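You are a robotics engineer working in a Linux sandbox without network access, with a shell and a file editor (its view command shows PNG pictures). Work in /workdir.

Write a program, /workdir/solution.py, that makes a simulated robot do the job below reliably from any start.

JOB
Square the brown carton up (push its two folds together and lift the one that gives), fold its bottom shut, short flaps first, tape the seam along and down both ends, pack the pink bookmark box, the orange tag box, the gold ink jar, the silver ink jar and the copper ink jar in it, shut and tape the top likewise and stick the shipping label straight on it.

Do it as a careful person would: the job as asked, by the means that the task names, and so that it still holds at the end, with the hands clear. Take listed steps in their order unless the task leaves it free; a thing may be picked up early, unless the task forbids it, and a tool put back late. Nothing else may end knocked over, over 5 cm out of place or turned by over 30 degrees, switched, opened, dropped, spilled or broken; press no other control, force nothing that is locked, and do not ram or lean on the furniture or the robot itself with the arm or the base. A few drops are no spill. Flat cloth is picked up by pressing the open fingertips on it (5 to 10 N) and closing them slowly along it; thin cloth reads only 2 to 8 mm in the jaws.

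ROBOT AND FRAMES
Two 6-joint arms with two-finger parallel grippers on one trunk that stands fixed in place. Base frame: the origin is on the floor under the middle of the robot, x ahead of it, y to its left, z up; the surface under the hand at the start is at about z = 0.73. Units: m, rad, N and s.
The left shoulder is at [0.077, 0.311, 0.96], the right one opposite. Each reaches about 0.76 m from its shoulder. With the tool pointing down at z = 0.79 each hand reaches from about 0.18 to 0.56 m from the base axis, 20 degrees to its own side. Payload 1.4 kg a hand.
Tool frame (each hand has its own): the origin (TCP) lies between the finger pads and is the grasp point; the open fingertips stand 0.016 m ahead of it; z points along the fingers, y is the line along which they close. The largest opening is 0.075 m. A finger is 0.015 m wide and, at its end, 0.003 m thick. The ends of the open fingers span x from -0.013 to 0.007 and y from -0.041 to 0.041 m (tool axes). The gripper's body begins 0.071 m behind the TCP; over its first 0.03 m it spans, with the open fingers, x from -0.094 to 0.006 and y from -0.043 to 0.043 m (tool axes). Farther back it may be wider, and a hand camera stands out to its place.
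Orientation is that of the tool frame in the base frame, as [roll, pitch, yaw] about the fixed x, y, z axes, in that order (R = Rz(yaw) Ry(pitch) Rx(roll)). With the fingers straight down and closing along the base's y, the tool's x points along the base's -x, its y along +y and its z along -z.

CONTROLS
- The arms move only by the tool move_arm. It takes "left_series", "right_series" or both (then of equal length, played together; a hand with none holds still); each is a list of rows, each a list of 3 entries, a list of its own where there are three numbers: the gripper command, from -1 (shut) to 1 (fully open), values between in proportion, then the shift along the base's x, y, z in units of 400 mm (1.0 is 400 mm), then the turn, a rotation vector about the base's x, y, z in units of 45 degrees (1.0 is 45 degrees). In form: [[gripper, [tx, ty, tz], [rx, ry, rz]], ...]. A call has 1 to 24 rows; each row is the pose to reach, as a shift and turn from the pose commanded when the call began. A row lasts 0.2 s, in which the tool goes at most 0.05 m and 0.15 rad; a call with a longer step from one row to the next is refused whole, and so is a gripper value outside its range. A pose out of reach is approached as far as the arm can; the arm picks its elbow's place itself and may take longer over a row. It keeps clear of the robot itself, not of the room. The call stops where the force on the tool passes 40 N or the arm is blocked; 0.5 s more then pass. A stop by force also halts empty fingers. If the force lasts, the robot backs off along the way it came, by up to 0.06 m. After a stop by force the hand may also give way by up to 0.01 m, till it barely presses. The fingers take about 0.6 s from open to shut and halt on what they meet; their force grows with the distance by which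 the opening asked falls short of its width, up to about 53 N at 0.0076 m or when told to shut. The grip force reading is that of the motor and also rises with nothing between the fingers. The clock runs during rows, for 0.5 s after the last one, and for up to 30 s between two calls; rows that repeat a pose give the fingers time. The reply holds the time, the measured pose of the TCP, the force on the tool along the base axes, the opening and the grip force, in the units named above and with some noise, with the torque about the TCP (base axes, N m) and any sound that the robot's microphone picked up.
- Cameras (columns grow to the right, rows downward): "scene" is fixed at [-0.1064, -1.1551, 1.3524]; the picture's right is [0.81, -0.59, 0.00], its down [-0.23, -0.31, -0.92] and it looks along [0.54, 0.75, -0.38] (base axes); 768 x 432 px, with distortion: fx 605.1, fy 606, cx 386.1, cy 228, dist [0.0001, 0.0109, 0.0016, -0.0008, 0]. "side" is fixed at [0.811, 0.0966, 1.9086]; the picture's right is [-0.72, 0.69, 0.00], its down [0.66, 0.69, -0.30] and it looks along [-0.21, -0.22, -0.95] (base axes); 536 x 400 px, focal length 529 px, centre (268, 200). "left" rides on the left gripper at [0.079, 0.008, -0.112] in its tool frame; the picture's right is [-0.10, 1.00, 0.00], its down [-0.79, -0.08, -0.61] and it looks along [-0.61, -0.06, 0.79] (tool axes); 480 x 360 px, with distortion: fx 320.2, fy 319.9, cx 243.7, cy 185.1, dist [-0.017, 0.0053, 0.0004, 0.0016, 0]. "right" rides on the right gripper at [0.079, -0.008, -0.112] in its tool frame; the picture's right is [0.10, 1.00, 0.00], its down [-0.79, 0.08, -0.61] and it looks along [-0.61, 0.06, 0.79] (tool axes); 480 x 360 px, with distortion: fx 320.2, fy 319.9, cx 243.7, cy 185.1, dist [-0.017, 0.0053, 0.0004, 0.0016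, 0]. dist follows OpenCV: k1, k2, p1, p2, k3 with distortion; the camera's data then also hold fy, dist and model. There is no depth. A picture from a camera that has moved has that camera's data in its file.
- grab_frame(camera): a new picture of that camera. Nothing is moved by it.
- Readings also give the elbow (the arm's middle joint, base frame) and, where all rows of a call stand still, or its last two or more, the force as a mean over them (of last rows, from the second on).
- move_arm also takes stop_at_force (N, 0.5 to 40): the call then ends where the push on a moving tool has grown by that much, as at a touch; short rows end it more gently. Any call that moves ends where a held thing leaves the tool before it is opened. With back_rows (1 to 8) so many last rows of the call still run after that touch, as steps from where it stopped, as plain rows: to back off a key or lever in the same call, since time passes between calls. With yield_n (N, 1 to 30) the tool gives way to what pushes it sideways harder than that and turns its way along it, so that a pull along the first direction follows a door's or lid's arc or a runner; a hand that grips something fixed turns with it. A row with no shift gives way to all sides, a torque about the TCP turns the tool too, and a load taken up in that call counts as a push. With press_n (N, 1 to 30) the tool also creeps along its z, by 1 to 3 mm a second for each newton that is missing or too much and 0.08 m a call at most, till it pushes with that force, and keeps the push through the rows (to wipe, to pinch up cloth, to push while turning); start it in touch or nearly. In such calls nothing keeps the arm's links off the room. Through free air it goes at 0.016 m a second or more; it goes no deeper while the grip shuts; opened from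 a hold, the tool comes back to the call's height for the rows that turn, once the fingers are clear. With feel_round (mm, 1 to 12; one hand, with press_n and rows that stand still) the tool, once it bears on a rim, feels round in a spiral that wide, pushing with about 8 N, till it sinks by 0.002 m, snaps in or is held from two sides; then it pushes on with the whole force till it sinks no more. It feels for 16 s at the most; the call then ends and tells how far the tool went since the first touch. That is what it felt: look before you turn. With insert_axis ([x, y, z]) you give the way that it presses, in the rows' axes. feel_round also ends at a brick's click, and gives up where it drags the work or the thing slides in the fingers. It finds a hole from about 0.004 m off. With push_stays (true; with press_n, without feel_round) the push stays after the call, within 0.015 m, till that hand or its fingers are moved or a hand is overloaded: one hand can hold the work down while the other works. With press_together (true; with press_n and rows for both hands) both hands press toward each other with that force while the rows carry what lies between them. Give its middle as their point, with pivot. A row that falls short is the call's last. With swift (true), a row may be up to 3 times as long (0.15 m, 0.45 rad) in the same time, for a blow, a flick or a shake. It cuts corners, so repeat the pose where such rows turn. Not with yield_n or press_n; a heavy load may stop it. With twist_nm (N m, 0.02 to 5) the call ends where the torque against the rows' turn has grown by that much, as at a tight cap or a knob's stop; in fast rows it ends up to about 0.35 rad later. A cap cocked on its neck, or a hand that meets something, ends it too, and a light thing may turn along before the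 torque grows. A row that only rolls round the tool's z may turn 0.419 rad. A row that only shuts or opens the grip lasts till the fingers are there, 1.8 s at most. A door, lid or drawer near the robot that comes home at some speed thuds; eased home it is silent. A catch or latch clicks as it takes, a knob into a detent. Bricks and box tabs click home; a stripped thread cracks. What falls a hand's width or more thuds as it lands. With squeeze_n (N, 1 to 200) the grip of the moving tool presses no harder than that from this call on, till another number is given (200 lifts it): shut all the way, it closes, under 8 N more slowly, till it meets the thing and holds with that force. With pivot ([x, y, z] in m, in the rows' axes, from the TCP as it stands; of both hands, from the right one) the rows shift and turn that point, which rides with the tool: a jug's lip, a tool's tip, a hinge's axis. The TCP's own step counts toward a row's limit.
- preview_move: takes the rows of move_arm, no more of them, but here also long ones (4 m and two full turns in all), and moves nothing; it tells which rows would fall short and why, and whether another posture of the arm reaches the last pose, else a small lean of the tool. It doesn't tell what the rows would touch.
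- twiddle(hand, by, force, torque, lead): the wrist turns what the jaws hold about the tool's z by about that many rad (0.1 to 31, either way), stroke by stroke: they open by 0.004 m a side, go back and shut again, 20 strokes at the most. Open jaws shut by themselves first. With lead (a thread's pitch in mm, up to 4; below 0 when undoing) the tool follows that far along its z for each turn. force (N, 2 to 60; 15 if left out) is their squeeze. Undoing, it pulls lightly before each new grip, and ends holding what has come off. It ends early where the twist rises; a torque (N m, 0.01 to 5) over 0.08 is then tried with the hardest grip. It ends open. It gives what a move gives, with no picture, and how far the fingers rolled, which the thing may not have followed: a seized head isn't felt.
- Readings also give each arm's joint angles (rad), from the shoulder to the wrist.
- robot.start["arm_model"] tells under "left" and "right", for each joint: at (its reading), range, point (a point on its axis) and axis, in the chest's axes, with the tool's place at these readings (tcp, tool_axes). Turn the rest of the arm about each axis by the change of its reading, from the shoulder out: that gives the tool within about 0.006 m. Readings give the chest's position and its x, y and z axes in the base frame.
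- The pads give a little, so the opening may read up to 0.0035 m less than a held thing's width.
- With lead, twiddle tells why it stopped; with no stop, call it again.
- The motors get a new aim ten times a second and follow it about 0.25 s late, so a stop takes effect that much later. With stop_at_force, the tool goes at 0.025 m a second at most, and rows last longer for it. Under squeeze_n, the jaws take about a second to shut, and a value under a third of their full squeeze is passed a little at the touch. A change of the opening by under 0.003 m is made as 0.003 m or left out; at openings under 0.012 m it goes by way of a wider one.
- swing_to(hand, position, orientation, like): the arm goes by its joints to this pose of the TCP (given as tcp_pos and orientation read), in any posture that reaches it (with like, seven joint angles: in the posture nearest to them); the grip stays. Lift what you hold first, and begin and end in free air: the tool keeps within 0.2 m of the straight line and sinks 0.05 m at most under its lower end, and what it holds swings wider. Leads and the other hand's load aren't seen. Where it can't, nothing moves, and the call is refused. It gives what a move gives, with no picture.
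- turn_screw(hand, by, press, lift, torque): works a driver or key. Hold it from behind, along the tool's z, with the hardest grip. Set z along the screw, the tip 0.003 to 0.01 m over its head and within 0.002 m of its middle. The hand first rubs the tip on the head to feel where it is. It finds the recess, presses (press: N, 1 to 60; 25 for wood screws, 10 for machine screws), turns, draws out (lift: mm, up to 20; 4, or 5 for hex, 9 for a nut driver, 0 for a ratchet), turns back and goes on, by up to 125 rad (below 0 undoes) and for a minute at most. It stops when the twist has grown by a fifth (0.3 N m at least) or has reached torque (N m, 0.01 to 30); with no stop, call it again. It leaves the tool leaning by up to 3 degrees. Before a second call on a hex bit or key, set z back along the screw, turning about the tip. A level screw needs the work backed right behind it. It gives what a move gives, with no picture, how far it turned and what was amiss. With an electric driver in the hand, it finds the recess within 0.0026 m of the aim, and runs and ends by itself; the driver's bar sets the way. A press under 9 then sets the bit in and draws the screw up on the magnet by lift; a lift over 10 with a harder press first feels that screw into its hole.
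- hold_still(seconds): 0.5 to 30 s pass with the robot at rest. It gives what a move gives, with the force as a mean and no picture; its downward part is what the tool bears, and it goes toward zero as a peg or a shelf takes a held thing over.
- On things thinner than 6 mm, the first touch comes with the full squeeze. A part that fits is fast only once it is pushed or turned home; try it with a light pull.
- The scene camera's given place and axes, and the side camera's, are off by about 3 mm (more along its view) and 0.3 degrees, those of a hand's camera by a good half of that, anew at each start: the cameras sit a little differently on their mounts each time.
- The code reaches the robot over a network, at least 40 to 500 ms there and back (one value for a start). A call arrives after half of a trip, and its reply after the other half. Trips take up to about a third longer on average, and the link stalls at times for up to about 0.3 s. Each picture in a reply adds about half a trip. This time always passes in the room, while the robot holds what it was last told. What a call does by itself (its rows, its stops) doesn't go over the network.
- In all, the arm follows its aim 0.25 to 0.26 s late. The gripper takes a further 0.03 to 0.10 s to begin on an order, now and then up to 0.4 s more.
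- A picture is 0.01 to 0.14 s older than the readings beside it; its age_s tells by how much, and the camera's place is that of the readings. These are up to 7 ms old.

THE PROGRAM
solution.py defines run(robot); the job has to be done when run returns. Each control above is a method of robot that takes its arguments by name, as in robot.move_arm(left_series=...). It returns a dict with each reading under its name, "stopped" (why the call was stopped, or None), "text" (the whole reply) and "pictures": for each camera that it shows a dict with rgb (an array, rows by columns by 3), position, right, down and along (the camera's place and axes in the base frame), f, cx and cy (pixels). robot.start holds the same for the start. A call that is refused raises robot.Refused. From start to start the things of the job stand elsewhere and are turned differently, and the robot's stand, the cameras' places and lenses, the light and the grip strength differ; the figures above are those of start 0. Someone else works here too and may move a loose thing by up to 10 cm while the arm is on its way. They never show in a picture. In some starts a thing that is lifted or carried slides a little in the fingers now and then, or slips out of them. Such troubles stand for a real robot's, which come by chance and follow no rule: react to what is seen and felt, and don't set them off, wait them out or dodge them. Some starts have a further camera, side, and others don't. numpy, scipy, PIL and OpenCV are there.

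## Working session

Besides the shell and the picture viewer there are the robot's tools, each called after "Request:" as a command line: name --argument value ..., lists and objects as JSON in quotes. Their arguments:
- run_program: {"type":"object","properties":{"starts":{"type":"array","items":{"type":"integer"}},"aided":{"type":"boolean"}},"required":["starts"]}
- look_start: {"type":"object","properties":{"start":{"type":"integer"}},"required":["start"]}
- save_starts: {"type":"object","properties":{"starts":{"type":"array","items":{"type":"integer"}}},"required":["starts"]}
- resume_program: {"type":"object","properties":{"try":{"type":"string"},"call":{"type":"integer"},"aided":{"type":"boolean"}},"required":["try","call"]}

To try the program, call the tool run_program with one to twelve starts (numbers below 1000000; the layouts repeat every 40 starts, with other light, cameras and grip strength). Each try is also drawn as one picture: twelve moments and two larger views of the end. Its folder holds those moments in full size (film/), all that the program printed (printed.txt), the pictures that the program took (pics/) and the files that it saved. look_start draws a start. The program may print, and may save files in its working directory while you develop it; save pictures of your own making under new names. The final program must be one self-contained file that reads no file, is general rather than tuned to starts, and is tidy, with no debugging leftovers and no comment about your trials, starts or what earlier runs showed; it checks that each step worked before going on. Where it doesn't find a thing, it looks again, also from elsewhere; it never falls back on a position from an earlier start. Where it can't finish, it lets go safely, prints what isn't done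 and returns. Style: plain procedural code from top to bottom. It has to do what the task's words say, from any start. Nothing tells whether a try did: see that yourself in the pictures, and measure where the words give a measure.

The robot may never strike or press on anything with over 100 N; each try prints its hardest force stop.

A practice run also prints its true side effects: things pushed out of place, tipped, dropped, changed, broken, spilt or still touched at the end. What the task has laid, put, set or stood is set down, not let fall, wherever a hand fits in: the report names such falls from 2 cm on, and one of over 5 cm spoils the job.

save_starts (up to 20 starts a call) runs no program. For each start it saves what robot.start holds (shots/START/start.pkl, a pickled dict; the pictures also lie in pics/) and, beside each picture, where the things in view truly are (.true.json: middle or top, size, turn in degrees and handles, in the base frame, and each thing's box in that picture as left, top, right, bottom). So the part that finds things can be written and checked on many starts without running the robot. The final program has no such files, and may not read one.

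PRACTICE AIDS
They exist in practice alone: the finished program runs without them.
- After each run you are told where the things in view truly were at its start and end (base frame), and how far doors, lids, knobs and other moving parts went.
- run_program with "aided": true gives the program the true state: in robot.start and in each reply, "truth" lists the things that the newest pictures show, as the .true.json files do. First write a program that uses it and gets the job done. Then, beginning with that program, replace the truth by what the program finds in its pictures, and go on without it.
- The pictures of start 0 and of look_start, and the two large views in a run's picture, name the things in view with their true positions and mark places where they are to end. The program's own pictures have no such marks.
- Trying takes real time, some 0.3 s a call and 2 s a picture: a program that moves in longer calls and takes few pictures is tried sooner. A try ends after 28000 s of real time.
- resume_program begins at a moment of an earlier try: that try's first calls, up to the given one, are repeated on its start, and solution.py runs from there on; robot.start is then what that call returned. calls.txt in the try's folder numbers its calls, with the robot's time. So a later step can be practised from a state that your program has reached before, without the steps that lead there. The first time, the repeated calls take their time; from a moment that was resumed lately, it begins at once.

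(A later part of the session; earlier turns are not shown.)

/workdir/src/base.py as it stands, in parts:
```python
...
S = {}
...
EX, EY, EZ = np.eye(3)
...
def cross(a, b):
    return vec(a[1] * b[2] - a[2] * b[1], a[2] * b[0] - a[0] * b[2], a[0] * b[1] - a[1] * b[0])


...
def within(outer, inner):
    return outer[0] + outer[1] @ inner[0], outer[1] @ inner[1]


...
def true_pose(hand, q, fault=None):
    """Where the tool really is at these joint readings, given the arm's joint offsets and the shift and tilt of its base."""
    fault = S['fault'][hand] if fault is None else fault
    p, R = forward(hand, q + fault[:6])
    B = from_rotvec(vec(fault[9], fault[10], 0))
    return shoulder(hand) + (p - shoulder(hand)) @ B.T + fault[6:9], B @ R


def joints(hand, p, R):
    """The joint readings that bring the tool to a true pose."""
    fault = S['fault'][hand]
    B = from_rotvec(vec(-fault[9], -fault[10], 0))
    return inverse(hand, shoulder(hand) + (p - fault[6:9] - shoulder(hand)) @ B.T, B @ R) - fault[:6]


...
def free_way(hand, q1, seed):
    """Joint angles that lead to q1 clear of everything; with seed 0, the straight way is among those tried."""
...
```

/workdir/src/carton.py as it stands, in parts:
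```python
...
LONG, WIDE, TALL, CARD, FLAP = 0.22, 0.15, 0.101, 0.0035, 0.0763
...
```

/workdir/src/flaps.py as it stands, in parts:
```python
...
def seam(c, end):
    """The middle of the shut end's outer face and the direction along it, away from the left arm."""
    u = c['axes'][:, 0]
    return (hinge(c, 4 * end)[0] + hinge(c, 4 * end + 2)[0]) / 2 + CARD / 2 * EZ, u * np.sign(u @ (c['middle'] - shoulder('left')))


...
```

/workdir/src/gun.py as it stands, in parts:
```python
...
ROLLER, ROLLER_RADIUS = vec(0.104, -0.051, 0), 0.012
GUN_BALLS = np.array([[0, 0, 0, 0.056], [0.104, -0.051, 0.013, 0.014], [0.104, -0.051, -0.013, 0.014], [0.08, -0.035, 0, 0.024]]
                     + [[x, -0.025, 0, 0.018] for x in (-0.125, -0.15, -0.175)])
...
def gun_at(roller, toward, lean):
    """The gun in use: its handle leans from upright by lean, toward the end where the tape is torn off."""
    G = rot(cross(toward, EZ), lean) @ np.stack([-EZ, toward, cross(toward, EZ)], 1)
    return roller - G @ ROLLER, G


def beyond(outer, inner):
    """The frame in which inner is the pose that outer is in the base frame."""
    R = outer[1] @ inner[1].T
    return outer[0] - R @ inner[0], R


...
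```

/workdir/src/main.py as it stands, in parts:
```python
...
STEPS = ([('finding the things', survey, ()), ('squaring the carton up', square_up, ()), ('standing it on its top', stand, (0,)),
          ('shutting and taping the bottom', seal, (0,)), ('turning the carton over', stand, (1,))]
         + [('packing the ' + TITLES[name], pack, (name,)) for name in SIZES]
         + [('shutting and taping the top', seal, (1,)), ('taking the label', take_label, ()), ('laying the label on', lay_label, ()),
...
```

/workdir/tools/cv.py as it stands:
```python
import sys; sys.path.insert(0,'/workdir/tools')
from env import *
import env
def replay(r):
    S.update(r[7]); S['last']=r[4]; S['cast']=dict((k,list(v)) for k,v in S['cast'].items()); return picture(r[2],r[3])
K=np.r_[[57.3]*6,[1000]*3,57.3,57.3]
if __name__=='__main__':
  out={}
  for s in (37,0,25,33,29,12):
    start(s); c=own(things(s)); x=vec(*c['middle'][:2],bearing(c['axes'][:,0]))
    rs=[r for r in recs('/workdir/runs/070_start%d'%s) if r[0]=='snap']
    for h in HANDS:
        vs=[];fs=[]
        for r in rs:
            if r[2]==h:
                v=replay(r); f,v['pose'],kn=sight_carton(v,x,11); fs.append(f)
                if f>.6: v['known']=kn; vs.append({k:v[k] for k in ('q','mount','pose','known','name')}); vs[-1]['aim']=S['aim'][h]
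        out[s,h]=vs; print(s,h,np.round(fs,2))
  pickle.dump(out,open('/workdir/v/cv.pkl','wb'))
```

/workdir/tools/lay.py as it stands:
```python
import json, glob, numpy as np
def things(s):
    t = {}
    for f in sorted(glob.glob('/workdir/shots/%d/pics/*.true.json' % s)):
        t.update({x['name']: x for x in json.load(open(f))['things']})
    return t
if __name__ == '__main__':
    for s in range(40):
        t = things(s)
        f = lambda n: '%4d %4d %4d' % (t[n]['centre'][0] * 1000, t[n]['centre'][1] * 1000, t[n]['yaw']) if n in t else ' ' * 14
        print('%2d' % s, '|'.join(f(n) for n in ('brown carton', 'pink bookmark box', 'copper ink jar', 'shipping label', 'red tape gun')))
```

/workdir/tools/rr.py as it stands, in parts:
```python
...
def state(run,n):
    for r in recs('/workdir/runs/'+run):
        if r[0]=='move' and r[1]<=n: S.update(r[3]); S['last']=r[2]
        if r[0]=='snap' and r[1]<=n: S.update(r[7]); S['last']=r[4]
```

```bash
cd /workdir && cat src/things.py; cat mv.sh; cat tools/dry.py
```

```text
# ---------------------------------------------------------------- how the things look

TITLES = {'flat': 'flat carton', 'tray': 'tray', 'gun': 'tape gun', 'label': 'shipping label', 'pink': 'pink bookmark box', 'orange': 'orange tag box',
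          'gold': 'gold ink jar', 'silver': 'silver ink jar', 'copper': 'copper ink jar'}
# For each thing the step and the turns with which it is sought, and the share of its outline that must be found.
SEARCH = {'flat': (0.012, np.arange(0, 180, 8), 0.55), 'tray': (0.012, np.arange(0, 180, 8), 0.3), 'gun': (0.01, np.arange(0, 360, 8), 0.4),
          'label': (0.01, np.arange(-60, 61, 10), 0.45), 'pink': (0.008, np.arange(0, 180, 8), 0.45), 'orange': (0.008, np.arange(0, 180, 10), 0.45)}


def part(at, middle, half, colour, form=CUBE):
    return box(at[0] + at[1] @ middle, at[1], half), colour, form


def placed(x, z):
    return vec(x[0], x[1], z), rot(EZ, x[2])


def flat_carton(x):
    u = heading(x[2])
    return carton(vec(x[0], x[1], TABLE + 0.0061), np.stack([u, EZ, cross(u, EZ)], 1), 2, np.zeros(8))


def carton_parts(c):
    return [(plate, 'tan', CUBE) for plate in plates(c)]


def flat_parts(x, colour='card'):
    """The upper face of the flat carton."""
    every, thin = plates(flat_carton(x)), 0.0015
    return [(box(every[k][0] + thin * EZ - trim * every[k][1][:, 1], every[k][1], every[k][2] - vec(0, trim, thin)), colour, CUBE)
            for k, trim in ((1, 0), (2, 0), (5, 0.0004), (6, 0.0009), (9, 0.0004), (10, 0.0009))]


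def thing_parts(name, x):
    """The parts by which a loose thing is known, at a place and turn x."""
    at = placed(x, TABLE)
    if name == 'flat':
        return flat_parts(x)
    if name == 'gun':
        return [part(at, vec(-0.0023, 0.006, 0.03), (0.0536, 0.0536, 0.024), 'tape', DRUM), part(at, vec(-0.0023, 0.006, 0.054), (0.0355, 0.0355, 0.001), 'red', DRUM),
                part(at, vec(-0.1257, -0.0225, 0.0295), (0.0635, 0.01, 0.015), 'red')]
    if name == 'label':
        return [part(at, vec(0, 0, 0.0745), (0.051, 0.0387, 0.0002), 'white'), part(at, vec(0.036, 0, 0.037), (0.0535, 0.0586, 0.0366), 'grey')]
    if name == 'tray':
        return [part(at, vec(0, 0, 0.005), (0.125, 0.1, 0.005), 'green')]
    return [part(at, vec(0, 0, 0.003 + SIZES[name][2] / 2), SIZES[name] / 2, name)]


def known(*but):
    """The boxes of the things that may hide others."""
    return [b for name, boxes in S['things'].items() if name not in but + ('tray', 'beyond') for b in boxes]


def slops(views):
    return [(0.0015, 0.005) if view['name'] in HANDS else (0.002, 0.003) for view in views]


def doubt(information, yaw, lever):
    """How far a fitted thing may be off, from what is known of its place and, at this index, its turn."""
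    spread = np.sqrt(np.diag(np.linalg.inv(information)))
    return max(spread[0], spread[1], lever * np.radians(spread[yaw]))


def worth(view, points):
    """How well a view shows these points: its pixels to a metre there, less where it is aslant or they are hidden."""
    sight = points.mean(0) - view['pose'][0]
    return in_sight(view, points, []).mean() * view['K'][0, 0] * sight[2] ** 2 / np.linalg.norm(sight) ** 3


def close_up(view, points):
    return view['name'] in HANDS and worth(view, points) > 250 and view['pose'][1][2, 2] < -0.15


def find_jar(name, views, middle, extent):
    """The likeliest lid within an extent of a middle, and how sure that is.
    In a glare all metals look alike, so the metal counts for less where no other jar is in question or more views are of no help."""
    others, best = known(name), (vec(*middle[:2], 0), 0)
    lenient = all(jar in S['things'] for jar in JARS if jar != name) or extent[0] < 0.05 or len(views) > 9
    for view in views:
        for at, share, metal in lids(view):
            if np.all(np.abs(at[:2] - middle[:2]) < extent) and gaps(at - 0.03 * EZ, others) > 0.012 and in_sight(view, at[None], others)[0]:
                sureness = share / 0.66 * (1 if metal == name else 0.82 if lenient else 0.6)
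                best = max(best, (vec(*ranged(view, at)[:2], 0), sureness if close_up(view, at[None]) else sureness / 1.6), key=lambda fit: fit[1])
    log('  jar', name, best[0], 'sure %.2f' % best[1], error(name, best[0]))
    return best


def fit_thing(name, x, views):
    """Fits a thing near x in the two views that show that place best. Gives its place and turn, and how sure that is: from 1 on it can be grasped by it."""
    if name in JARS:
        return find_jar(name, views, x, (0.02, 0.02))
    points = corners([p[0] for p in thing_parts(name, x)])
    points = (points + points.mean(0)) / 2
    views = sorted(views, key=lambda view: worth(view, points))[::-1][:2]
    views = [view for view in views if worth(view, points) >= 0.5 * worth(views[0], points)]
    step, _, need = SEARCH[name]
    x, found, _, information = refine(lambda x: thing_parts(name, x), x, vec(0.02, 0.02, 10), views, known(name), slops(views), (1.2 * step, 0.006, 0.004, 0.003))
    off = doubt(information, 2, 0.18 if name == 'gun' else 0.1)
    log('  fit', name, x, 'found %.2f doubt %.1f' % (found, 1000 * off), [(v['name'], int(worth(v, points))) for v in views], error(name, x))
    return x, found / need if off < 0.004 and close_up(views[0], points) else min(found / need, 0.99) * min(1, 0.004 / off)


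def locate(name, views, middle, extent):
    if name in JARS:
        return find_jar(name, views, middle, extent)
    step, yaws, _ = SEARCH[name]
    peaks = search(lambda x: thing_parts(name, x)[:None if name == 'gun' else 1], views, [] if name == 'tray' else known(name), middle, extent, step, yaws, 3)
    fits = [fit_thing(name, x, views) for x in peaks]
    return max(zip(fits, (1.25, 1.05, 1)), key=lambda f: f[0][1] * f[1])[0]


def note(name, x, rise=0.0):
    """Keeps a thing's place and turn, and the room that it takes."""
    S['at'][name] = x
    if name == 'gun':
        p, G = lying_gun(x)
        S['things'][name] = [box(p, G, [0.05, 0.05, 0.027]), box(p + G @ vec(0.085, -0.04, 0), G, [0.032, 0.024, 0.027]),
                             box(p + G @ vec(-0.125, -0.025, 0), G, [0.065, 0.011, 0.015])]
    elif name == 'label':
        S['things'][name] = [part(placed(x, TABLE), middle, half, None)[0] for middle, half in
                             ((vec(0.033, 0, 0.0375), (0.059, 0.06, 0.0375)), (vec(-0.04, 0, 0.0745), (0.015, 0.042, 0.004)))]
    elif name == 'tray':
        S['things'][name] = [thing_parts(name, x)[0][0]]
    else:
        foot = TABLE + rise + (0.004 if gaps(vec(x[0], x[1], TABLE), S['things']['tray']) <= 0 else 0)
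        S['things'][name] = [box(*placed(x, foot + SIZES[name][2] / 2), SIZES[name] / 2)]


def look_down(target, lean=0.0, hand=None):
    """A view from above a place, by the camera of the nearer hand."""
    hand = hand or ('left' if target[1] > -0.08 else 'right')
    if np.linalg.norm((tip(OTHER[hand]) - target)[:2]) < 0.25:
        park(OTHER[hand])
    S['grip'][hand] = -1
    aim_camera(hand, vec(target[0], target[1], TABLE + 0.02), lean * EY - EZ, 0.34)
    return picture(hand)


def seek(name, views):
    """Finds a loose thing on the table, first near where it last was. Till the views show it well, more are taken:
    from above its likeliest place, and all over the table."""
    S['things'].pop(name, None)
    last = S['at'].get(name)
    spots = sorted([vec(x, y, 0) for x in (0.38, 0.58) for y in (-0.55, -0.2, 0.15)], key=lambda p: 0 if last is None else np.linalg.norm((p - last)[:2]))
    for k in range(0 if last is None else -3, 11):
        x, sureness = locate(name, views, last, (0.13, 0.13)) if k < 0 else locate(name, views, vec(0.5, -0.18), (0.32, 0.62))
        if sureness >= 1:
            return note(name, x)
        x = last if k == -3 else x
        target = spots[k // 2] if k > 0 and k % 2 else corners([p[0] for p in thing_parts(name, x)]).mean(0)
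        views.append(look_down(target, 0.25 * (0, 1, -1)[(k if k < 0 else k // 2) % 3]))
    raise Trouble('the %s is not to be found' % TITLES[name])


def recheck(name, hand):
    """Looks at a thing again from the hand that hovers over it. Gives the rigid motion by which it is off, or None if that is more than a little."""
    old, views, at, opening = S['at'][name], [picture(hand)], goal(hand), S['grip'][hand]
    x, sureness = fit_thing(name, old, views)
    if sureness < 1.2:
        x, sureness = max((x, sureness), locate(name, views, old, (0.12, 0.12)), key=lambda f: f[1])
    if sureness >= 1:
        note(name, x)
    else:
        seek(name, views + [picture(camera) for camera in S['fixed']])
        park(OTHER[hand])
    x = S['at'][name]
    turn = rot(EZ, 0 if name in JARS else wrap(x[2] - old[2], 180 if name in SIZES else 360))
    if np.linalg.norm((x - old)[:2]) > 0.015 or turn[0, 0] < 0.99:
        return None
    if sureness < 1:
        S['grip'][hand] = opening
        travel(hand, at)
        settle(hand)
    return vec(x[0], x[1], 0) - turn @ vec(old[0], old[1], 0), turn


def level(c):
    """The carton resting on the table, with the axis that is most nearly upright quite so."""
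    up = c['axes'][:, np.abs(c['axes'][2]).argmax()]
    return on_table(moved(c, from_rotvec(cross(up, EZ) * np.sign(up[2]))))


def altered(c, x):
    """The carton shifted, turned, sheared and with its flaps bent by the numbers x."""
    return dict(moved(c, from_rotvec(np.radians(x[3:6])), by=x[:3]), opened=c['opened'] + x[6], flaps=c['flaps'] + x[7:])


def flap_angle(c, k, views):
    """The angle at which the views show the edges of flap k best."""
    angles, others = np.arange(-20, 125, 4), known('carton')
    scores = -((angles - c['flaps'][k]) / 30) ** 2
    for i, angle in enumerate(angles):
        for view in views:
            line = contour(view, carton_parts(bent(c, [k], angle)), others, 0.007)
            if len(line['points']) > 3:
                miss, sure, pixel = edges(view, line, 0.003)
                scores[i] += (np.minimum(sure, 0.5) * np.exp(-0.5 * (miss / (pixel + 0.001)) ** 2) - 0.2).sum()
    return angles[scores.argmax()]


def fit_carton(c, views, wide=False):
    """The carton as the views show it near where it is thought to be, and the share of its outline that they show there."""
    c = level(c)
    if wide:
        x = search(lambda x: carton_parts(moved(c, rot(EZ, x[2]))), views, [], c['middle'], (0.13, 0.13), 0.012, np.arange(-42, 43, 7))[0]
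        c = moved(c, rot(EZ, x[2]), by=vec(*(x[:2] - c['middle'][:2]), 0))
    spread = np.r_[0.015, 0.015, 0.001, 0.3, 0.3, 5, 0.3 if c['flaps'].max() > 80 else 4, np.where(c['flaps'] > 80, 0.01, 3)]
    slop = [(0.0015, 0.005) if view['name'] in HANDS else (0.0008, 0.0008) for view in views]
    x, found, _, information = refine(lambda x: carton_parts(altered(c, x)), np.zeros(15), spread, views, known('carton'), slop, (0.018, 0.012, 0.007, 0.004, 0.003), blur=1)
    return level(altered(c, x)), found * min(1, 0.005 / doubt(information, 5, 0.09))


def carton_in_sight(hand):
    """The share of the carton's corners that a free hand's camera has before it."""
    place, axes = within(pose(hand), camera_mount(hand))
    x, y, z = ((corners(plates(S['carton'])) - place) @ axes).T
    return 0 if S['push'][hand].any() or len(S['held'][hand]) else np.mean((z > 0.06) & (np.abs(x) < 0.7 * z) & (y > -0.52 * z) & (y < 0.3 * z))


def guesses(c, effort):
    """What may have become of the carton, if it is not as it was thought to be."""
    sheared = [reopened(c, angle) for angle in range(15, 125, 18)] if c['axes'][2, 1] > 0.9 and c['flaps'].max() < 25 else []
    return [c] + S['maybe'] + sheared + [moved(c, rot(EZ, turn)) for turn in (-85, 85) if effort]


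def see_carton(loose=(), free=None):
    """Looks where the carton is, and at what angles its loose flaps stand. Gives how far it is from where it was thought to be.
    Where the views leave a doubt it looks again with every camera, and then from elsewhere with a free hand."""
    before, hand = S['carton'], max(HANDS, key=carton_in_sight)
    names = ['scene'] + [hand] * int(carton_in_sight(hand) > 0.25)
    views = [picture(name) for name in names]
    for effort in range(4 if free else 2):
        c, found = fit_flat(views) if before['opened'] < 5 else fit_carton(before, views)
        if found < 0.72:
            fits = [(c, found + 0.03)] + [fit_carton(guess, views, True) for guess in guesses(before, effort) if guess['opened'] >= 5]
            if before['opened'] >= 5 and before['axes'][2, 1] > 0.9 and before['flaps'].max() < 25:
                fits.append(fit_flat(views))
            c, found = max(fits, key=lambda fit: fit[1] + 0.1 * (fit[0]['opened'] < 5))
        for k in loose:
            c = bent(c, [k], flap_angle(c, k, views))
        if len(loose):
            c, found = fit_carton(c, views)
        c = judge(c, found, effort, views)
        if found > 0.62 - 0.04 * effort:
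            note_carton(c)
            S['maybe'] = []
            return np.linalg.norm(folds(c) - folds(before), axis=1).max()
        if effort == 0:
            views += [picture(name) for name in S['fixed'] if name not in names]
        elif free:
            aim_camera(free, c['middle'], unit(c['middle'] - shoulder(free)) * (effort - 1) - EZ, 0.42)
            views.append(picture(free))
    raise Trouble('the carton is not as it should be')


def view_carton(loose=(), hand='left'):
    """Looks at the carton with the scene camera and that of a hand."""
    S['grip'][hand] = -1
    aim_camera(hand, S['carton']['middle'], heading(-75) - 0.75 * EZ if hand == 'left' else heading(50) - 2 * EZ, 0.44 if hand == 'left' else 0.36)
    see_carton(loose, 'right')
    park(hand)
#!/bin/bash
# mv.sh run from-regex skip n
cd /workdir; d=$(ls -d runs/$1* | tail -1); sed -n "/$2/,\$p" $d/log.txt | sed -E 's/\. /  /g; s/\.\]/]/g; s/ +/ /g; s/\[ /[/g' | cut -c1-${W:-150} | tail -n +${3:-1} | head -${4:-40}
"""dry.py layouts...: plays solution.py with an ideal arm and ideal eyes to find errors and reach problems"""
import sys, os, pickle, copy, io, re, time, numpy as np, contextlib
from scipy.spatial.transform import Rotation as Ro
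sys.path.insert(0, '/workdir/tools')
os.makedirs('/tmp/dry%d'%os.getpid(), exist_ok=True); os.chdir('/tmp/dry%d'%os.getpid())
from lay import things
LAY=pickle.load(open('/workdir/v/layouts.pkl','rb'))
class Robot:
    class Refused(Exception): pass
    def __init__(s, n):
        s.start = pickle.load(open('/workdir/shots/%d/start.pkl' % n, 'rb')); s.n = 0
        s.now = copy.deepcopy({k: v for k, v in s.start.items() if k != 'pictures'})
    def reply(s):
        s.n += 1
        return dict(s.now, stopped=None, text='', pictures={})
    def move_arm(s, **k):
        s.now=dict(s.now)
        for h in ('left', 'right'):
            rows = k.get(h + '_series')
            if not rows: continue
            assert 1 <= len(rows) <= 24
            p,R=G['forward'](h,G['S']['want'][h]); s.now[h+'_tcp_pos']=list(p); s.now[h+'_orientation']=list(Ro.from_matrix(R).as_euler('xyz'))
            s.now[h + '_gripper_width'] = max(s.w, (rows[-1][0] + 1) * .0375); n = len(rows)
        s.now['t'] += .2 * n + .5
        return s.reply()
    def hold_still(s, seconds): return s.reply()
    def grab_frame(s, camera): return dict(s.reply(), pictures={camera: s.start['pictures']['scene']})
def one(n, show):
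    global G
    G={}; exec(compile(open(os.environ.get('SOL','/workdir/solution.py')).read(),'solution.py','exec'),G); S=G['S']; r=Robot(n); r.w=.003; L=LAY[n]; lines=[]
    G['log']=lambda *a: lines.append(' '.join(map(str,a))); G['trace']=G['mark']=G['dump']=lambda *a: None
    def survey():
        for h in G['HANDS']: G['park'](h)
        G['note_carton'](G['flat_carton'](L['flat']))
        for k in ('tray','gun','label','pink','orange','gold','silver','copper'): G['note'](k,L[k])
        S['edge'],S['home']=L['edge'],L['gun']; S['own']=S['carton']
        G['fence']()
    G['STEPS'][0]=('survey',survey,())
    G['picture']=lambda name: None
    G['fit_flat']=lambda views: (S['carton'], 0.9)
    def see(loose=(),free=None):
        if not S['taken']: r.w=.003
        G['note_carton'](G['level'](S['carton'])); return 0
    G['flap_angle']=lambda c,k,v: c['flaps'][k]
    G['see_carton']=see; G['tape_shows']=lambda *a: True; G['label_in']=lambda v,p,a:(1,(p,a))
    def recheck(name,hand): r.w=.0218 if name=='gun' else G['SIZES'][name][1]-.001; return np.zeros(3),np.eye(3)
    G['recheck']=recheck; G['seek']=lambda name,views: G['note'](name,S['at'][name]); G['fit_thing']=lambda name,x,views,rise=0:(x,2)
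    lo=G['let_off']
    def let_off(h): lo(h); r.w=.003
    G['let_off']=let_off
    rt=G['roller_to']
    def roller_to(place,lean,force,**kw):
        d=rt(place,lean,force,**kw); f=np.linalg.norm(force)
        if min(abs(f-2.5),abs(f-4))<.01:
            S['creep']=S.get('creep',0)+1
            if S['creep']%6==0: return d+.016*force/f
        return d
    G['roller_to']=roller_to; G['TRIES']=1
    for k,v in PATCH.items(): exec(v,G)
    out=io.StringIO(); t0=time.time()
    with contextlib.redirect_stdout(out): G['run'](r)
    costs=[]
    for l in lines:
        m=re.match(r'(.*?) ?cost ([-0-9. inf]*[0-9f])',l)
        if m: costs.append((m.group(1).split(' ')[0][:2]+''.join(m.group(1).split(' ')[1:2])[:2],max(float(x) for x in m.group(2).split())))
        m=re.match(r'travel (.)\w+ (-[0-9.]+)',l)
        if m and float(m.group(2))<-.004: costs.append(('TR'+m.group(1),-1000*float(m.group(2))))
    print('%2d'%n,'%dc %ds %.0fs'%(r.n,r.now['t'],time.time()-t0),' '.join('%s:%.0f'%c for c in costs if c[1]>LIM),out.getvalue().split('Not done')[0].replace('The carton is packed, taped and labelled.','').replace('\n',' '),flush=True)
    if show: open('/tmp/drylog.txt','w').write('\n'.join(lines))
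LIM=float(os.environ.get('LIM',4)); PATCH={'a':os.environ['PATCH']} if 'PATCH' in os.environ else {}
if __name__=='__main__':
    ns=[int(a) for a in sys.argv[1:]]
    for n in ns: one(n,len(ns)==1)
```

```bash
cd /workdir && for s in 322 324 325 326 329 332 333; do echo == $s; grep -h "STEP\|TROUBLE" runs/113_start$s/log.txt | cut -c1-100 | awk '{printf "%s | ", $0}' | sed 's/STEP //g; s/shutting and taping/s\&t/g; s/packing the //g' | cut -c1-1500; echo; done
```

```text
== 322
finding the things None 0.0 | squaring the carton up 51 128.6 | standing it on its top 122 244.6 | s&t the bottom 152 320.6 | TROUBLE 295 the right arm was stopped on its way | s&t the bottom 302 559.7 | TROUBLE 342 the tape gun is not to be found | s&t the bottom 349 883.2 | TROUBLE 386 the tape gun is not to be found | s&t the bottom 392 1184.5 | TROUBLE 430 the tape gun is not to be found | s&t the bottom 436 1488.5 | TROUBLE 474 the tape gun is not to be found | s&t the bottom 480 1781.3 | TROUBLE 518 the tape gun is not to be found | 

== 324
finding the things None 0.0 | squaring the carton up 50 139.8 | standing it on its top 120 270.6 | s&t the bottom 151 356.9 | TROUBLE 342 the tape does not cover the seam | s&t the bottom 348 752.5 | TROUBLE 436 the tape does not cover the seam | s&t the bottom 442 953.5 | turning the carton over 529 1149.3 | pink bookmark box 581 1289.6 | orange tag box 627 1395.5 | TROUBLE 652 the orange tag box was moved | orange tag box 658 1467.6 | gold ink jar 701 1557.3 | silver ink jar 739 1648.2 | copper ink jar 781 1745.5 | s&t the top 807 1802.5 | TROUBLE 897 the flap does not fold | s&t the top 905 2010.0 | TROUBLE 937 the fingers missed the flap | s&t the top 945 2106.0 | TROUBLE 973 the flap does not fold | s&t the top 980 2182.5 | TROUBLE 1057 the tape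 gun has left the carton | s&t the top 1068 2373.3 | TROUBLE 1136 the tape gun has left the carton | s&t the top 1147 2541.9 | TROUBLE 1213 the tape gun has left the carton | 

== 325
finding the things None 0.0 | squaring the carton up 52 135.2 | standing it on its top 123 253.1 | s&t the bottom 153 328.6 | turning the carton over 345 667.1 | pink bookmark box 395 781.1 | TROUBLE 421 the pink bookmark box was moved | pink bookmark box 428 842.3 | orange tag box 475 925.6 | gold ink jar 516 1002.6 | silver ink jar 560 1089.7 | copper ink jar 604 1175.0 | s&t the top 629 1222.9 | TROUBLE 659 the flap does not fold | s&t the top 666 1298.8 | TROUBLE 805 the carton does not come to stand where it should | s&t the top 813 1557.2 | TROUBLE 952 the carton does not come to stand where it should | s&t the top 960 1811.8 | TROUBLE 1099 the carton does not come to stand where it should | s&t the top 1107 2067.5 | TROUBLE 1245 the carton does not come to stand where it should | s&t the top 1253 2322.9 | TROUBLE 1392 the carton does not come to stand where it should | 

== 326
finding the things None 0.0 | squaring the carton up 60 135.2 | standing it on its top 131 243.2 | s&t the bottom 161 315.2 | TROUBLE 294 the tape gun was stopped | s&t the bottom 301 545.6 | TROUBLE 323 the tape gun is out of reach | s&t the bottom 329 658.7 | TROUBLE 337 the tape gun is out of reach | s&t the bottom 343 686.1 | TROUBLE 351 the tape gun is out of reach | s&t the bottom 357 713.3 | TROUBLE 365 the tape gun is out of reach | s&t the bottom 371 740.1 | TROUBLE 379 the tape gun is out of reach | 

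== 329
finding the things None 0.0 | squaring the carton up 61 148.6 | standing it on its top 131 261.0 | s&t the bottom 162 335.5 | TROUBLE 358 the tape does not cover the seam | s&t the bottom 364 667.5 | TROUBLE 473 the tape does not cover the seam | s&t the bottom 479 872.3 | TROUBLE 589 the tape does not cover the seam | s&t the bottom 595 1079.0 | TROUBLE 622 a pose is out of the right arm's reach | s&t the bottom 632 1149.5 | TROUBLE 742 the tape does not cover the seam | s&t the bottom 748 1357.3 | TROUBLE 775 a pose is out of the right arm's reach | 

== 332
finding the things None 0.0 | squaring the carton up 51 140.2 | standing it on its top 121 267.2 | s&t the bottom 151 346.9 | turning the carton over 353 718.5 | pink bookmark box 402 842.3 | orange tag box 444 927.6 | gold ink jar 486 1014.9 | TROUBLE 500 the gold ink jar slipped from the fingers | gold ink jar 506 1054.0 | silver ink jar 553 1147.4 | copper ink jar 593 1232.3 | s&t the top 635 1319.7 | TROUBLE 711 the carton is not as it should be | s&t the top 718 1477.5 | TROUBLE 825 the fingers missed the tape gun | s&t the top 832 1682.3 | TROUBLE 855 a pose is out of the right arm's reach | s&t the top 862 1748.7 | TROUBLE 875 the right arm was stopped on its way | s&t the top 881 1788.9 | TROUBLE 933 the tape gun has left the carton | s&t the top 944 1915.5 | TROUBLE 970 a pose is out of the right arm's reach | 

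== 333
finding the things None 0.0 | squaring the carton up 50 149.5 | standing it on its top 103 258.4 | TROUBLE 185 the carton does not come to stand where it should | standing it on its top 192 468.0 | TROUBLE 303 the carton does not come to stand where it should | standing it on its top 310 733.5 | TROUBLE 394 the carton does not come to stand where it should | standing it on its top 401 943.5 | TROUBLE 513 the carton does not come to stand where it should | standing it on its top 520 1225.3 | TROUBLE 604 the carton does not come to stand where it should | standing it on its top 611 1432.7 | TROUBLE 718 the carton does not come to stand where it should | 
```

```bash
cd /workdir && grep -n "#29[0-9]\|#30[0-9]\|!\|fit gun" runs/113_start322/log.txt | sed -n '/#290/,$p' | sed -E 's/\. /  /g; s/\.\]/]/g; s/ +/ /g; s/\[ /[/g' | cut -c1-200 | head -30; cat tools/sl.py; python3 tools/sl.py 113 | head -40
```

```text
440: #290 r [410 -641 758] e [1 -0 0] F [-1 1 1] w49.7/0 
441: #291 r [409 -641 743] e [0 1 -0] F [-1 2 1] w49.7/0 
442: #292 r [410 -641 743] e [1 -0 -0] F [1 -2 5] w21.8/58 
443: #293 r [411 -640 777] e [2 1 -6] F [-1 -1 -6] w21.8/58 
445: #294 r [504 -316 994] e [-67 -14 79] F [1 -1 -0] w0.0/44 stopped in row 17 (right hand): the held thing left the tool; the comm
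446: #295 l [396 -144 905] e [-1 -7 -5] F [-2 1 10] w51.4/0 
448: #296 r [540 -497 1020] e [-0 -0 -0] F [-0 -1 -0] w0.0/44 
449: #297 r [540 -498 1053] e [0 -0 4] F [-5 5 -3] w0.0/45 
450: #298 l [400 -146 909] e [0 -5 -5] F [-1 1 11] w66.2/0 
451: #299 l [372 -112 951] e [-1 5 -14] F [2 -2 1] w66.2/0 
452: #300 l [371 -112 959] e [-2 5 -16] F [1 -1 -2] w66.2/0 
454: #301 l [381 361 981] e [-4 4 -9] F [3 -1 1] w66.2/0 
456: #302 r [358 -439 990] e [-1 1 0] F [2 -1 1] w0.0/45 
460: #303 l [367 28 1032] e [-5 3 -9] F [-4 3 -3] w0.0/38 
461: see #305 0 ['sc', 'le'] found 0.80 [426 -172 857] yaw -46 open 89 [54 54 54 96 3 1 1 1] ERR [1 1 1] rot [-0 -0 -1] open 1 flaps [53 89 52 93 1 0 -0 -0]
463: #306 l [381 363 981] e [-4 6 -9] F [3 -0 2] w0.0/40 
464: fit gun [0.3175 -0.6969 0 ] found 0.00 doubt 31.4 [('side', 0), ('scene', 0)] ERR -131 -131 -46
465: fit gun [0.3175 -0.6569 0 ] found 0.00 doubt 31.4 [('side', 0), ('scene', 0)] ERR -131 -91 -46
466: fit gun [0.3175 -0.6169 0 ] found 0.00 doubt 31.4 [('side', 0), ('scene', 0)] ERR -131 -51 -46
469: #309 r [390 -561 935] e [-1 2 -1] F [-3 1 -0] w0.0/44 
470: fit gun [0.3175 -0.697 80.0007] found 0.00 doubt 31.4 [('right', 0), ('side', 0)] ERR -131 -131 34
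471: fit gun [0.3175 -0.697 112.005 ] found 0.00 doubt 31.4 [('right', 0), ('side', 0)] ERR -131 -132 66
472: fit gun [0.3176 -0.6971 143.998 ] found 0.00 doubt 31.4 [('right', 0), ('side', 0)] ERR -131 -132 98
476: fit gun [0.4573 -0.527 304.0593] found 0.00 doubt 24.2 [('right', 147)] ERR 9 38 -102
477: fit gun [0.4576 -0.5268 72.0065] found 0.00 doubt 24.2 [('right', 528)] ERR 9 39 26
478: fit gun [0.4579 -0.5158 127.9858] found 0.00 doubt 21.4 [('right', 536)] ERR 9 50 82
482: fit gun [0.8009 -0.307 87.0283] found 0.26 doubt 5.2 [('side', 334)] ERR 352 258 41
483: fit gun [0.7806 -0.3285 94.2543] found 0.22 doubt 4.4 [('side', 344)] ERR 332 237 48
484: fit gun [0.8257 -0.5758 268.9153] found 0.22 doubt 4.0 [('side', 324), ('scene', 162)] ERR 377 -10 -137
488: fit gun [0.7958 -0.3033 88.9489] found 0.24 doubt 2.5 [('right', 638), ('side', 334)] ERR -16 6 -3
import sys,glob,pickle
sys.path.insert(0,'tools')
import numpy as np
for d in sorted(sum([glob.glob('runs/%s_start*'%a) for a in sys.argv[1:]],[])):
    f=open(d+'/rec.pkl','rb'); pend=None; taken={}
    while True:
        try: r=pickle.load(f)
        except Exception: break
        if r[0]=='move':
            st=r[2].get('stopped') or ''
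            if 'left the tool' in st and r[3].get('taken'):
                h,(name,_)=list(r[3]['taken'].items())[0]
                pend=[r[1],name,np.round(r[2][h+'_tcp_pos'],2),0]
        elif pend:
            t=r[5] or []
            t=t['things'] if isinstance(t,dict) else t
            for x in t:
                if x['name'].startswith({'gun':'red tape gun'}.get(pend[1],pend[1])) and 'roll' not in x['name'][4:]:
                    print(d[5:],pend[:3],'->',x['name'],np.round(x['centre'],3),'tilt',x.get('tilt'),'yaw',x.get('yaw')); pend=None; break
    if pend: print(d[5:],pend[:3],'never seen')
113_start321 [363, 'gun', array([ 0.51, -0.57,  0.99])] -> red tape gun [ 0.618 -0.535  0.759] tilt 0 yaw 89.0
113_start321 [602, 'pink', array([ 0.54, -0.03,  0.82])] -> pink bookmark box [ 0.524 -0.056  0.742] tilt 0 yaw 179.0
113_start321 [625, 'pink', array([ 0.54, -0.04,  0.82])] -> pink bookmark box [ 0.537 -0.064  0.742] tilt 0 yaw 179.0
113_start321 [676, 'orange', array([0.47, 0.1 , 0.9 ])] -> orange tag box [0.472 0.099 0.75 ] tilt 0 yaw -105.0
113_start321 [980, 'gun', array([ 0.43, -0.64,  0.87])] -> red tape gun [ 0.439 -0.611  0.759] tilt 0 yaw 48.0
113_start322 [294, 'gun', array([ 0.53, -0.51,  1.04])] -> red tape gun [ 0.818 -0.348  0.776] tilt 90 yaw 92.0
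113_start326 [293, 'gun', array([ 0.59, -0.34,  1.05])] -> red tape gun [ 0.778 -0.406  0.759] tilt 0 yaw 94.0
113_start332 [500, 'gold', array([0.59, 0.25, 0.84])] -> gold ink jar [0.592 0.254 0.754] tilt 0 yaw -85.0
113_start332 [875, 'gun', array([ 0.42, -0.64,  0.81])] -> red tape gun [ 0.433 -0.603  0.759] tilt 0 yaw 47.0
```

```bash
cd /workdir && ls runs/113_start322 runs/113_start322/film; cat tools/sn.py; cat tools/tr.py; cat tools/rd.py
```

```text
runs/113_start322:
calls.txt
film
film.png
log.txt
pics
printed.txt
rec.pkl
solution.py

runs/113_start322/film:
00_0s.png
01_85s.png
02_178s.png
03_314s.png
04_481s.png
05_571s.png
06_859s.png
07_1140s.png
08_1493s.png
09_1683s.png
10_1794s.png
11_2076s.png
"""sn.py RUN name [n...] : raw snaps of a camera"""
import os
from cv import *
run,name=sys.argv[1:3]; ns=[int(a) for a in sys.argv[3:]]
ims=[]
for r in recs('/workdir/runs/'+run):
    if r[0]=='snap' and r[2] in name.split(',') and (not ns or r[1] in ns):
        im=r[3]['rgb'][...,::-1].copy(); cv2.putText(im,'%d %s'%(r[1],r[2]),(5,25),0,.8,(0,255,255),2); ims.append(im)
mosaic(ims,int(os.environ.get('C',3)),int(os.environ.get('W',420)))
"""tr.py RUN first last: the true carton at each call, in the believed carton's axes"""
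from cv import *
run,a,b=sys.argv[1],int(sys.argv[2]),int(sys.argv[3])
np.set_printoptions(precision=2,suppress=True,linewidth=200,legacy='1.25')
for r in recs('/workdir/runs/'+run):
    if r[0]=='move' and a<=r[1]<=b:
        S.update(r[3]); S['last']=r[2]; c=S['carton']; al=seam(c,0)[1]; A=np.stack([al,cross(EZ,al),EZ],1); t=truth_carton(truth())
        if t is None: print(r[1],None); continue
        print(r[1],' '.join(('mid %s rot %s open %.0f flaps %s'%((1000*(t['middle']-c['middle'])@A).round(0).astype(int),(np.degrees(rotvec(t['axes']@c['axes'].T))@A).round(0).astype(int),t['opened'],t['flaps'].round(0).astype(int))).split()), ' rx',(pose('right')[1][:,0]@A).round(1),'lx',(pose('left')[1][:,0]@A).round(1))
"""rd.py RUN first last: both hands' readings, in the carton's axes"""
from cv import *
run,a,b=sys.argv[1],int(sys.argv[2]),int(sys.argv[3])
np.set_printoptions(precision=2,suppress=True,linewidth=200,legacy='1.25')
for r in recs('/workdir/runs/'+run):
    if r[0]=='move' and a<=r[1]<=b:
        S.update(r[3]); S['last']=r[2]; c=S['carton']; al=seam(c,0)[1]; A=np.stack([al,cross(EZ,al),EZ],1); o=c['middle']*vec(1,1,0); t=''
        for h in HANDS:
            p,R=pose(h); g,G=goal(h)
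            t+=' | %s%s %s e %s %2.0f° F %s w%.0f z %s'%(h[0],'*' if h in r[4] else ' ',(1000*(tip(h)-o)@A).round(0).astype(int),(1000*(tip(h)-g-G@S['point'][h])@A).round(0).astype(int),np.degrees(np.linalg.norm(rotvec(R@G.T))),(r[2][h+'_wrist_force']@A).round(0).astype(int),1000*width(h),(R[:,2]@A).round(1))
        print(r[1],' '.join(t.split()).replace('[ ','['))
```

```bash
cd /workdir && python3 tools/sl.py 095 098 103 109 110 | grep gun; cat tools/rr.py; cat > /tmp/a.py <<'E'
exec(open('tools/rr.py').read())
for run,n in (('113_start322',293),('113_start326',291)):
    state(run,n)
    middle, along = seam(S['carton'], 0)
    across = cross(EZ, along)
    start = middle + (LONG / 2 + CARD + ROLLER_RADIUS) * along + 0.004 * across - 0.055 * EZ
    tgt=beyond(gun_at(start + 0.045 * along + 0.06 * EZ, along, 0), S['hold'])
    qs=free_way('right',joints('right',*tgt),0)
    for q in [S['want']['right']]+qs[1::3]:
        p,G=within(true_pose('right',q),S['hold'])
        print(np.degrees(q).round(0),p.round(2),'nose',G[:,0].round(1),'axis',G[:,2].round(1),'low %.2f'%((p+GUN_BALLS[:,:3]@G.T)[:,2]-GUN_BALLS[:,3]).min())
E
python3 /tmp/a.py
```

```text
098_start201 [413, 'gun', array([ 0.56, -0.46,  1.22])] -> red tape gun [ 0.771 -0.486  0.759] tilt 0 yaw 131.0
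098_start206 [196, 'gun', array([ 0.48, -0.63,  0.97])] -> red tape gun [ 0.517 -0.638  0.759] tilt 0 yaw 28.0
109_start273 [645, 'gun', array([ 0.52, -0.53,  1.06])] never seen
110_start288 [160, 'gun', array([ 0.5 , -0.59,  0.83])] -> red tape gun [ 0.526 -0.539  0.759] tilt 0 yaw 18.0
110_start310 [716, 'gun', array([ 0.41, -0.65,  0.81])] -> red tape gun [ 0.425 -0.596  0.759] tilt 0 yaw 46.0
110_start310 [757, 'gun', array([ 0.47, -0.61,  0.91])] -> red tape gun [ 0.473 -0.634  0.759] tilt 0 yaw 75.0
110_start314 [159, 'gun', array([ 0.41, -0.63,  0.81])] -> red tape gun [ 0.477 -0.613  0.759] tilt 0 yaw 61.0
110_start316 [751, 'gun', array([ 0.46, -0.6 ,  0.89])] -> red tape gun [ 0.467 -0.606  0.759] tilt 0 yaw 60.0
110_start316 [971, 'gun', array([ 0.55, -0.58,  0.8 ])] -> red tape gun [ 0.577 -0.57   0.759] tilt 0 yaw 2.0
import sys
sys.path.insert(0,'tools')
from env import *
def state(run,n):
    for r in recs('/workdir/runs/'+run):
        if r[0]=='move' and r[1]<=n: S.update(r[3]); S['last']=r[2]
        if r[0]=='snap' and r[1]<=n: S.update(r[7]); S['last']=r[4]
travel right 0.001 [0.013 0.043]
[-58.  66.  51.  67.  22.  79.] [ 0.45 -0.57  0.8 ] nose [0.7 0.7 0. ] axis [ 0. -0.  1.] low 0.74
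[-53.  60.  50.  66.  27.  68.] [ 0.47 -0.54  0.85] nose [0.5 0.9 0. ] axis [-0.2  0.1  1. ] low 0.80
[-46.  52.  48.  65.  35.  51.] [ 0.49 -0.49  0.92] nose [ 0.1  1.  -0.1] axis [-0.5  0.1  0.8] low 0.87
[-40.  44.  49.  62.  40.  34.] [ 0.49 -0.45  0.96] nose [-0.2  0.9 -0.3] axis [-0.8  0.1  0.6] low 0.91
[-35.  37.  51.  58.  45.  18.] [ 0.5  -0.42  0.99] nose [-0.3  0.8 -0.6] axis [-0.9 -0.1  0.4] low 0.94
[-29.  29.  53.  54.  49.   2.] [ 0.52 -0.4   1.03] nose [-0.3  0.5 -0.8] axis [-0.9 -0.3  0.2] low 0.95
[-23.  26.  55.  50.  52. -14.] [ 0.55 -0.37  1.05] nose [-0.2  0.2 -1. ] axis [-0.9 -0.5  0.1] low 0.95
[-18.  29.  56.  46.  56. -29.] [ 0.59 -0.35  1.03] nose [-0.1  0.  -1. ] axis [-0.7 -0.7  0. ] low 0.91
travel right 0.013 [0.043 0.043]
[-17.  31.  56.  50.  55. -40.] [ 0.58 -0.35  1.02] nose [ 0.  0. -1.] axis [-0.7 -0.7 -0. ] low 0.90
[-17.  31.  56.  50.  55. -40.] [ 0.58 -0.35  1.02] nose [ 0.  0. -1.] axis [-0.7 -0.7 -0. ] low 0.90
```

```bash
cd /workdir && W=150 ./mv.sh 113_start325 'STEP shutting and taping the top 629' 1 75 | grep -v "travel\|aim" | cut -c1-170; python3 tools/tr.py 113_start325 645 662 | cut -c1-110
```

```text
STEP shutting and taping the top 629 1222.9
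 #630 l [367 -12 965] e [-4 -3 -2] F [-3 3 -2] w0.0/14 
 see #632 0 ['sc', 'le'] found 0.82 [441 -221 783] yaw 146 open 90 [90 90 90 90 1 1 -7 -2] ERR [-0 -1 1] rot [0 -0 -0] open 1 flaps [90 90 90 90 1 -0 
 #633 l [382 360 990] e [-3 2 0] F [2 0 1] w0.0/14 
slide cost 12.5 [0.4415 -0.2213 0.7828] 146 -> [0.445 -0.2 0.7828] 136 [0.445 -0.2 135.5603] [-0 -0.0785 -0 ] 0
 #634 l [497 -140 833] e [-3 -5 3] F [-6 4 -0] w0.0/14 
 #635 r [381 -306 830] e [-3 1 -1] F [-0 0 2] w0.0/45 
 see #637 0 ['sc', 'ri'] found 0.88 [444 -217 783] yaw 146 open 90 [90 90 90 90 1 -0 -3 -2] ERR [2 4 1] rot [0 -0 0] open 1 flaps [90 90 90 90 1 -0 -1
 #638 l [495 -141 811] e [-2 -1 3] F [0 0 1] w0.0/14 
 #638 r [385 -300 808] e [-2 1 -1] F [1 -0 1] w0.0/46 
 #639 l [497 -140 810] e [0 -0 2] F [-6 4 -0] w0.0/14 
 #639 r [385 -301 809] e [-1 1 -0] F [2 -2 -1] w0.0/45 
 #640 l [498 -140 804] e [2 1 4] F [2 1 1] w0.0/14 
 #640 r [387 -302 801] e [-0 -1 0] F [-0 -1 2] w0.0/45 
 #641 l [495 -141 798] e [-2 -0 -1] F [-5 3 1] w0.0/14 
 #642 l [490 -154 798] e [5 4 -1] F [-5 6 1] w0.0/14 
 #642 r [397 -285 799] e [-2 -1 -1] F [-0 -3 2] w0.0/45 
 #643 l [487 -156 798] e [2 2 -1] F [-2 11 1] w0.0/14 
 #643 r [398 -284 799] e [-1 -1 -1] F [-4 -7 1] w0.0/46 
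 span -1
 #644 l [489 -153 798] e [0 1 -1] F [-2 9 1] w0.0/14 
 #644 r [394 -277 798] e [-2 -3 -2] F [-2 -8 -1] w0.0/46 
 span -0
 #645 l [495 -148 798] e [1 2 -1] F [-1 8 1] w0.0/15 
 #645 r [393 -267 798] e [-2 -3 -2] F [-2 -8 -2] w0.0/45 
 span -0
 #646 l [496 -141 788] e [-3 4 -12] F [8 1 -0] w0.0/14 
 #646 r [392 -258 798] e [-0 -5 -2] F [-3 -8 -2] w0.0/46 
 span 0
 #647 l [503 -134 792] e [-6 1 -11] F [-3 2 -1] w0.0/14 
 #647 r [383 -265 805] e [0 -1 1] F [2 -0 -3] w0.0/45 
 #648 l [516 -123 819] e [-2 2 -12] F [0 1 -2] w0.0/14 
 #648 r [375 -275 832] e [2 -1 1] F [1 2 -2] w0.0/45 
 #649 l [399 3 982] e [24 -12 16] F [2 -2 1] w0.0/14 
 #650 l [376 16 963] e [0 1 -3] F [4 -2 1] w0.0/14 
 see #652 0 ['sc', 'le'] found 0.88 [448 -203 783] yaw 141 open 90 [90 90 90 90 -1 0 -3 -2] ERR [1 1 1] rot [0 -0 -0] open 1 flaps [90 90 90 90 1 -0 -
 #653 l [384 360 991] e [-1 3 1] F [3 -0 1] w0.0/14 
tuck 5 cost 18.7 [5 19 6 2 17 15 10 9 8 7 8 6 8 0]
 #654 r [398 -247 994] e [77 -65 60] F [1 -1 1] w40.0/0 
 #655 r [320 -181 931] e [-1 0 -3] F [1 0 1] w40.0/0 
 #656 r [320 -180 935] e [-1 1 1] F [-1 1 -2] w40.0/0 
 #657 r [336 -164 904] e [6 6 15] F [-2 -2 7] w39.8/0 
 #658 r [340 -168 903] e [10 2 14] F [-1 -1 5] w2.4/36 
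 #659 r [370 -190 909] e [2 12 47] F [2 0 4] w0.0/45 stopped in row 14 (right hand): the held thing left the tool; the comm
TROUBLE 659 the flap does not fold
 #660 r [370 -190 910] e [0 0 1] F [1 1 2] w0.0/45 
 #661 r [353 -238 927] e [3 -2 -5] F [-2 3 -0] w0.0/45 
 #662 r [350 -236 942] e [-1 -1 -2] F [-0 1 -2] w0.0/45 
 #663 l [383 360 989] e [-2 3 -1] F [3 2 2] w0.0/14 
 #664 l [384 361 1017] e [-1 4 -3] F [-3 -0 -2] w0.0/14 
 #665 l [382 360 989] e [-3 3 -1] F [2 -0 1] w0.0/14 
 #666 r [357 -441 988] e [-2 -1 -2] F [-2 1 -2] w0.0/45 
STEP shutting and taping the top 666 1298.8
 #667 l [373 12 965] e [-5 -0 -2] F [-4 3 -1] w0.0/14 
 see #669 0 ['sc', 'le'] found 0.84 [487 -207 783] yaw 145 open 90 [90 90 90 90 -1 1 -2 -2] ERR [-0 -1 1] rot [0 -0 -0] open 1 flaps [90 90 90 90 -1 0
 #670 l [384 361 991] e [-1 4 1] F [3 1 1] w0.0/14 
slide cost 12.3 [0.4871 -0.2073 0.7828] 145 -> [0.445 -0.2 0.7828] 136 [0.445 -0.2 135.5603] [-0 -0.0785 -0 ] 0
 #671 l [541 -125 831] e [-5 -4 0] F [-7 3 1] w0.0/14 
 #672 r [426 -293 827] e [-3 -0 -4] F [0 -1 2] w0.0/46 
645 mid [-4 7 0] rot [ 0 0 -5] open 90 flaps [90 90 90 90 1 0 -1 -2]  rx [-0.4  0.7  0.5] lx [ 0.  -1.   0.2]
646 mid [-5 13 0] rot [ 0 0 -6] open 90 flaps [90 90 90 90 -1 0 -1 -2]  rx [-0.4  0.7  0.5] lx [-0.  -0.9  0.4
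647 mid [-5 13 0] rot [ 0 0 -6] open 90 flaps [90 90 90 90 -1 0 -1 -2]  rx [-0.4  0.7  0.5] lx [-0.1 -0.9  0.4
648 mid [-5 13 0] rot [ 0 0 -6] open 90 flaps [90 90 90 90 -1 0 -1 -2]  rx [-0.4  0.7  0.5] lx [-0.1 -0.9  0.4
649 mid [ 4 -1 -1] rot [0 0 5] open 90 flaps [90 90 90 90 1 0 -1 -1]  rx [-0.6  0.6  0.5] lx [-0.7  0.3 -0.6]
650 mid [ 4 -1 -1] rot [0 0 5] open 90 flaps [90 90 90 90 1 0 -1 -1]  rx [-0.6  0.6  0.5] lx [-0.7  0.5 -0.5]
653 mid [ 0 -1 -1] rot [0 0 0] open 90 flaps [90 90 90 90 1 0 -1 -1]  rx [-0.5  0.7  0.5] lx [-0.6 -0.7 -0.4]
654 mid [ 0 -1 -1] rot [0 0 0] open 90 flaps [90 90 90 90 -1 0 -1 -1]  rx [-0.4 -0.1 -0.9] lx [-0.6 -0.7 -0.4]
655 mid [ 0 -1 -1] rot [0 0 0] open 90 flaps [90 90 90 90 -1 0 -1 -1]  rx [-0.  -0.3 -0.9] lx [-0.6 -0.7 -0.4]
656 mid [ 0 -1 -1] rot [0 0 0] open 90 flaps [90 90 90 90 -1 0 -1 -1]  rx [ 0.  -0.3 -0.9] lx [-0.6 -0.7 -0.4]
657 mid [3 2 0] rot [ 0 0 -1] open 90 flaps [90 90 90 90 -1 0 10 -1]  rx [ 0.  -0.3 -1. ] lx [-0.6 -0.7 -0.4]
658 mid [ 2 1 -1] rot [ 0 0 -1] open 90 flaps [90 90 90 90 -1 5 -1 -1]  rx [ 0.  -0.3 -1. ] lx [-0.6 -0.7 -0.4
659 mid [35 27 0] rot [0 0 3] open 90 flaps [90 90 90 90 -1 0 -9 -1]  rx [-0.5 -0.3 -0.8] lx [-0.6 -0.7 -0.4]
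660 mid [34 26 -1] rot [0 0 3] open 90 flaps [90 90 90 90 -1 0 -7 -1]  rx [-0.5 -0.3 -0.8] lx [-0.6 -0.7 -0.4]
661 mid [33 22 -1] rot [0 0 5] open 90 flaps [90 90 90 90 -1 0 -1 -1]  rx [-0.6 -0.3 -0.7] lx [-0.6 -0.7 -0.4]
662 mid [33 22 -1] rot [0 0 5] open 90 flaps [90 90 90 90 -1 0 -1 -1]  rx [-0.6 -0.3 -0.7] lx [-0.6 -0.7 -0.4]
```

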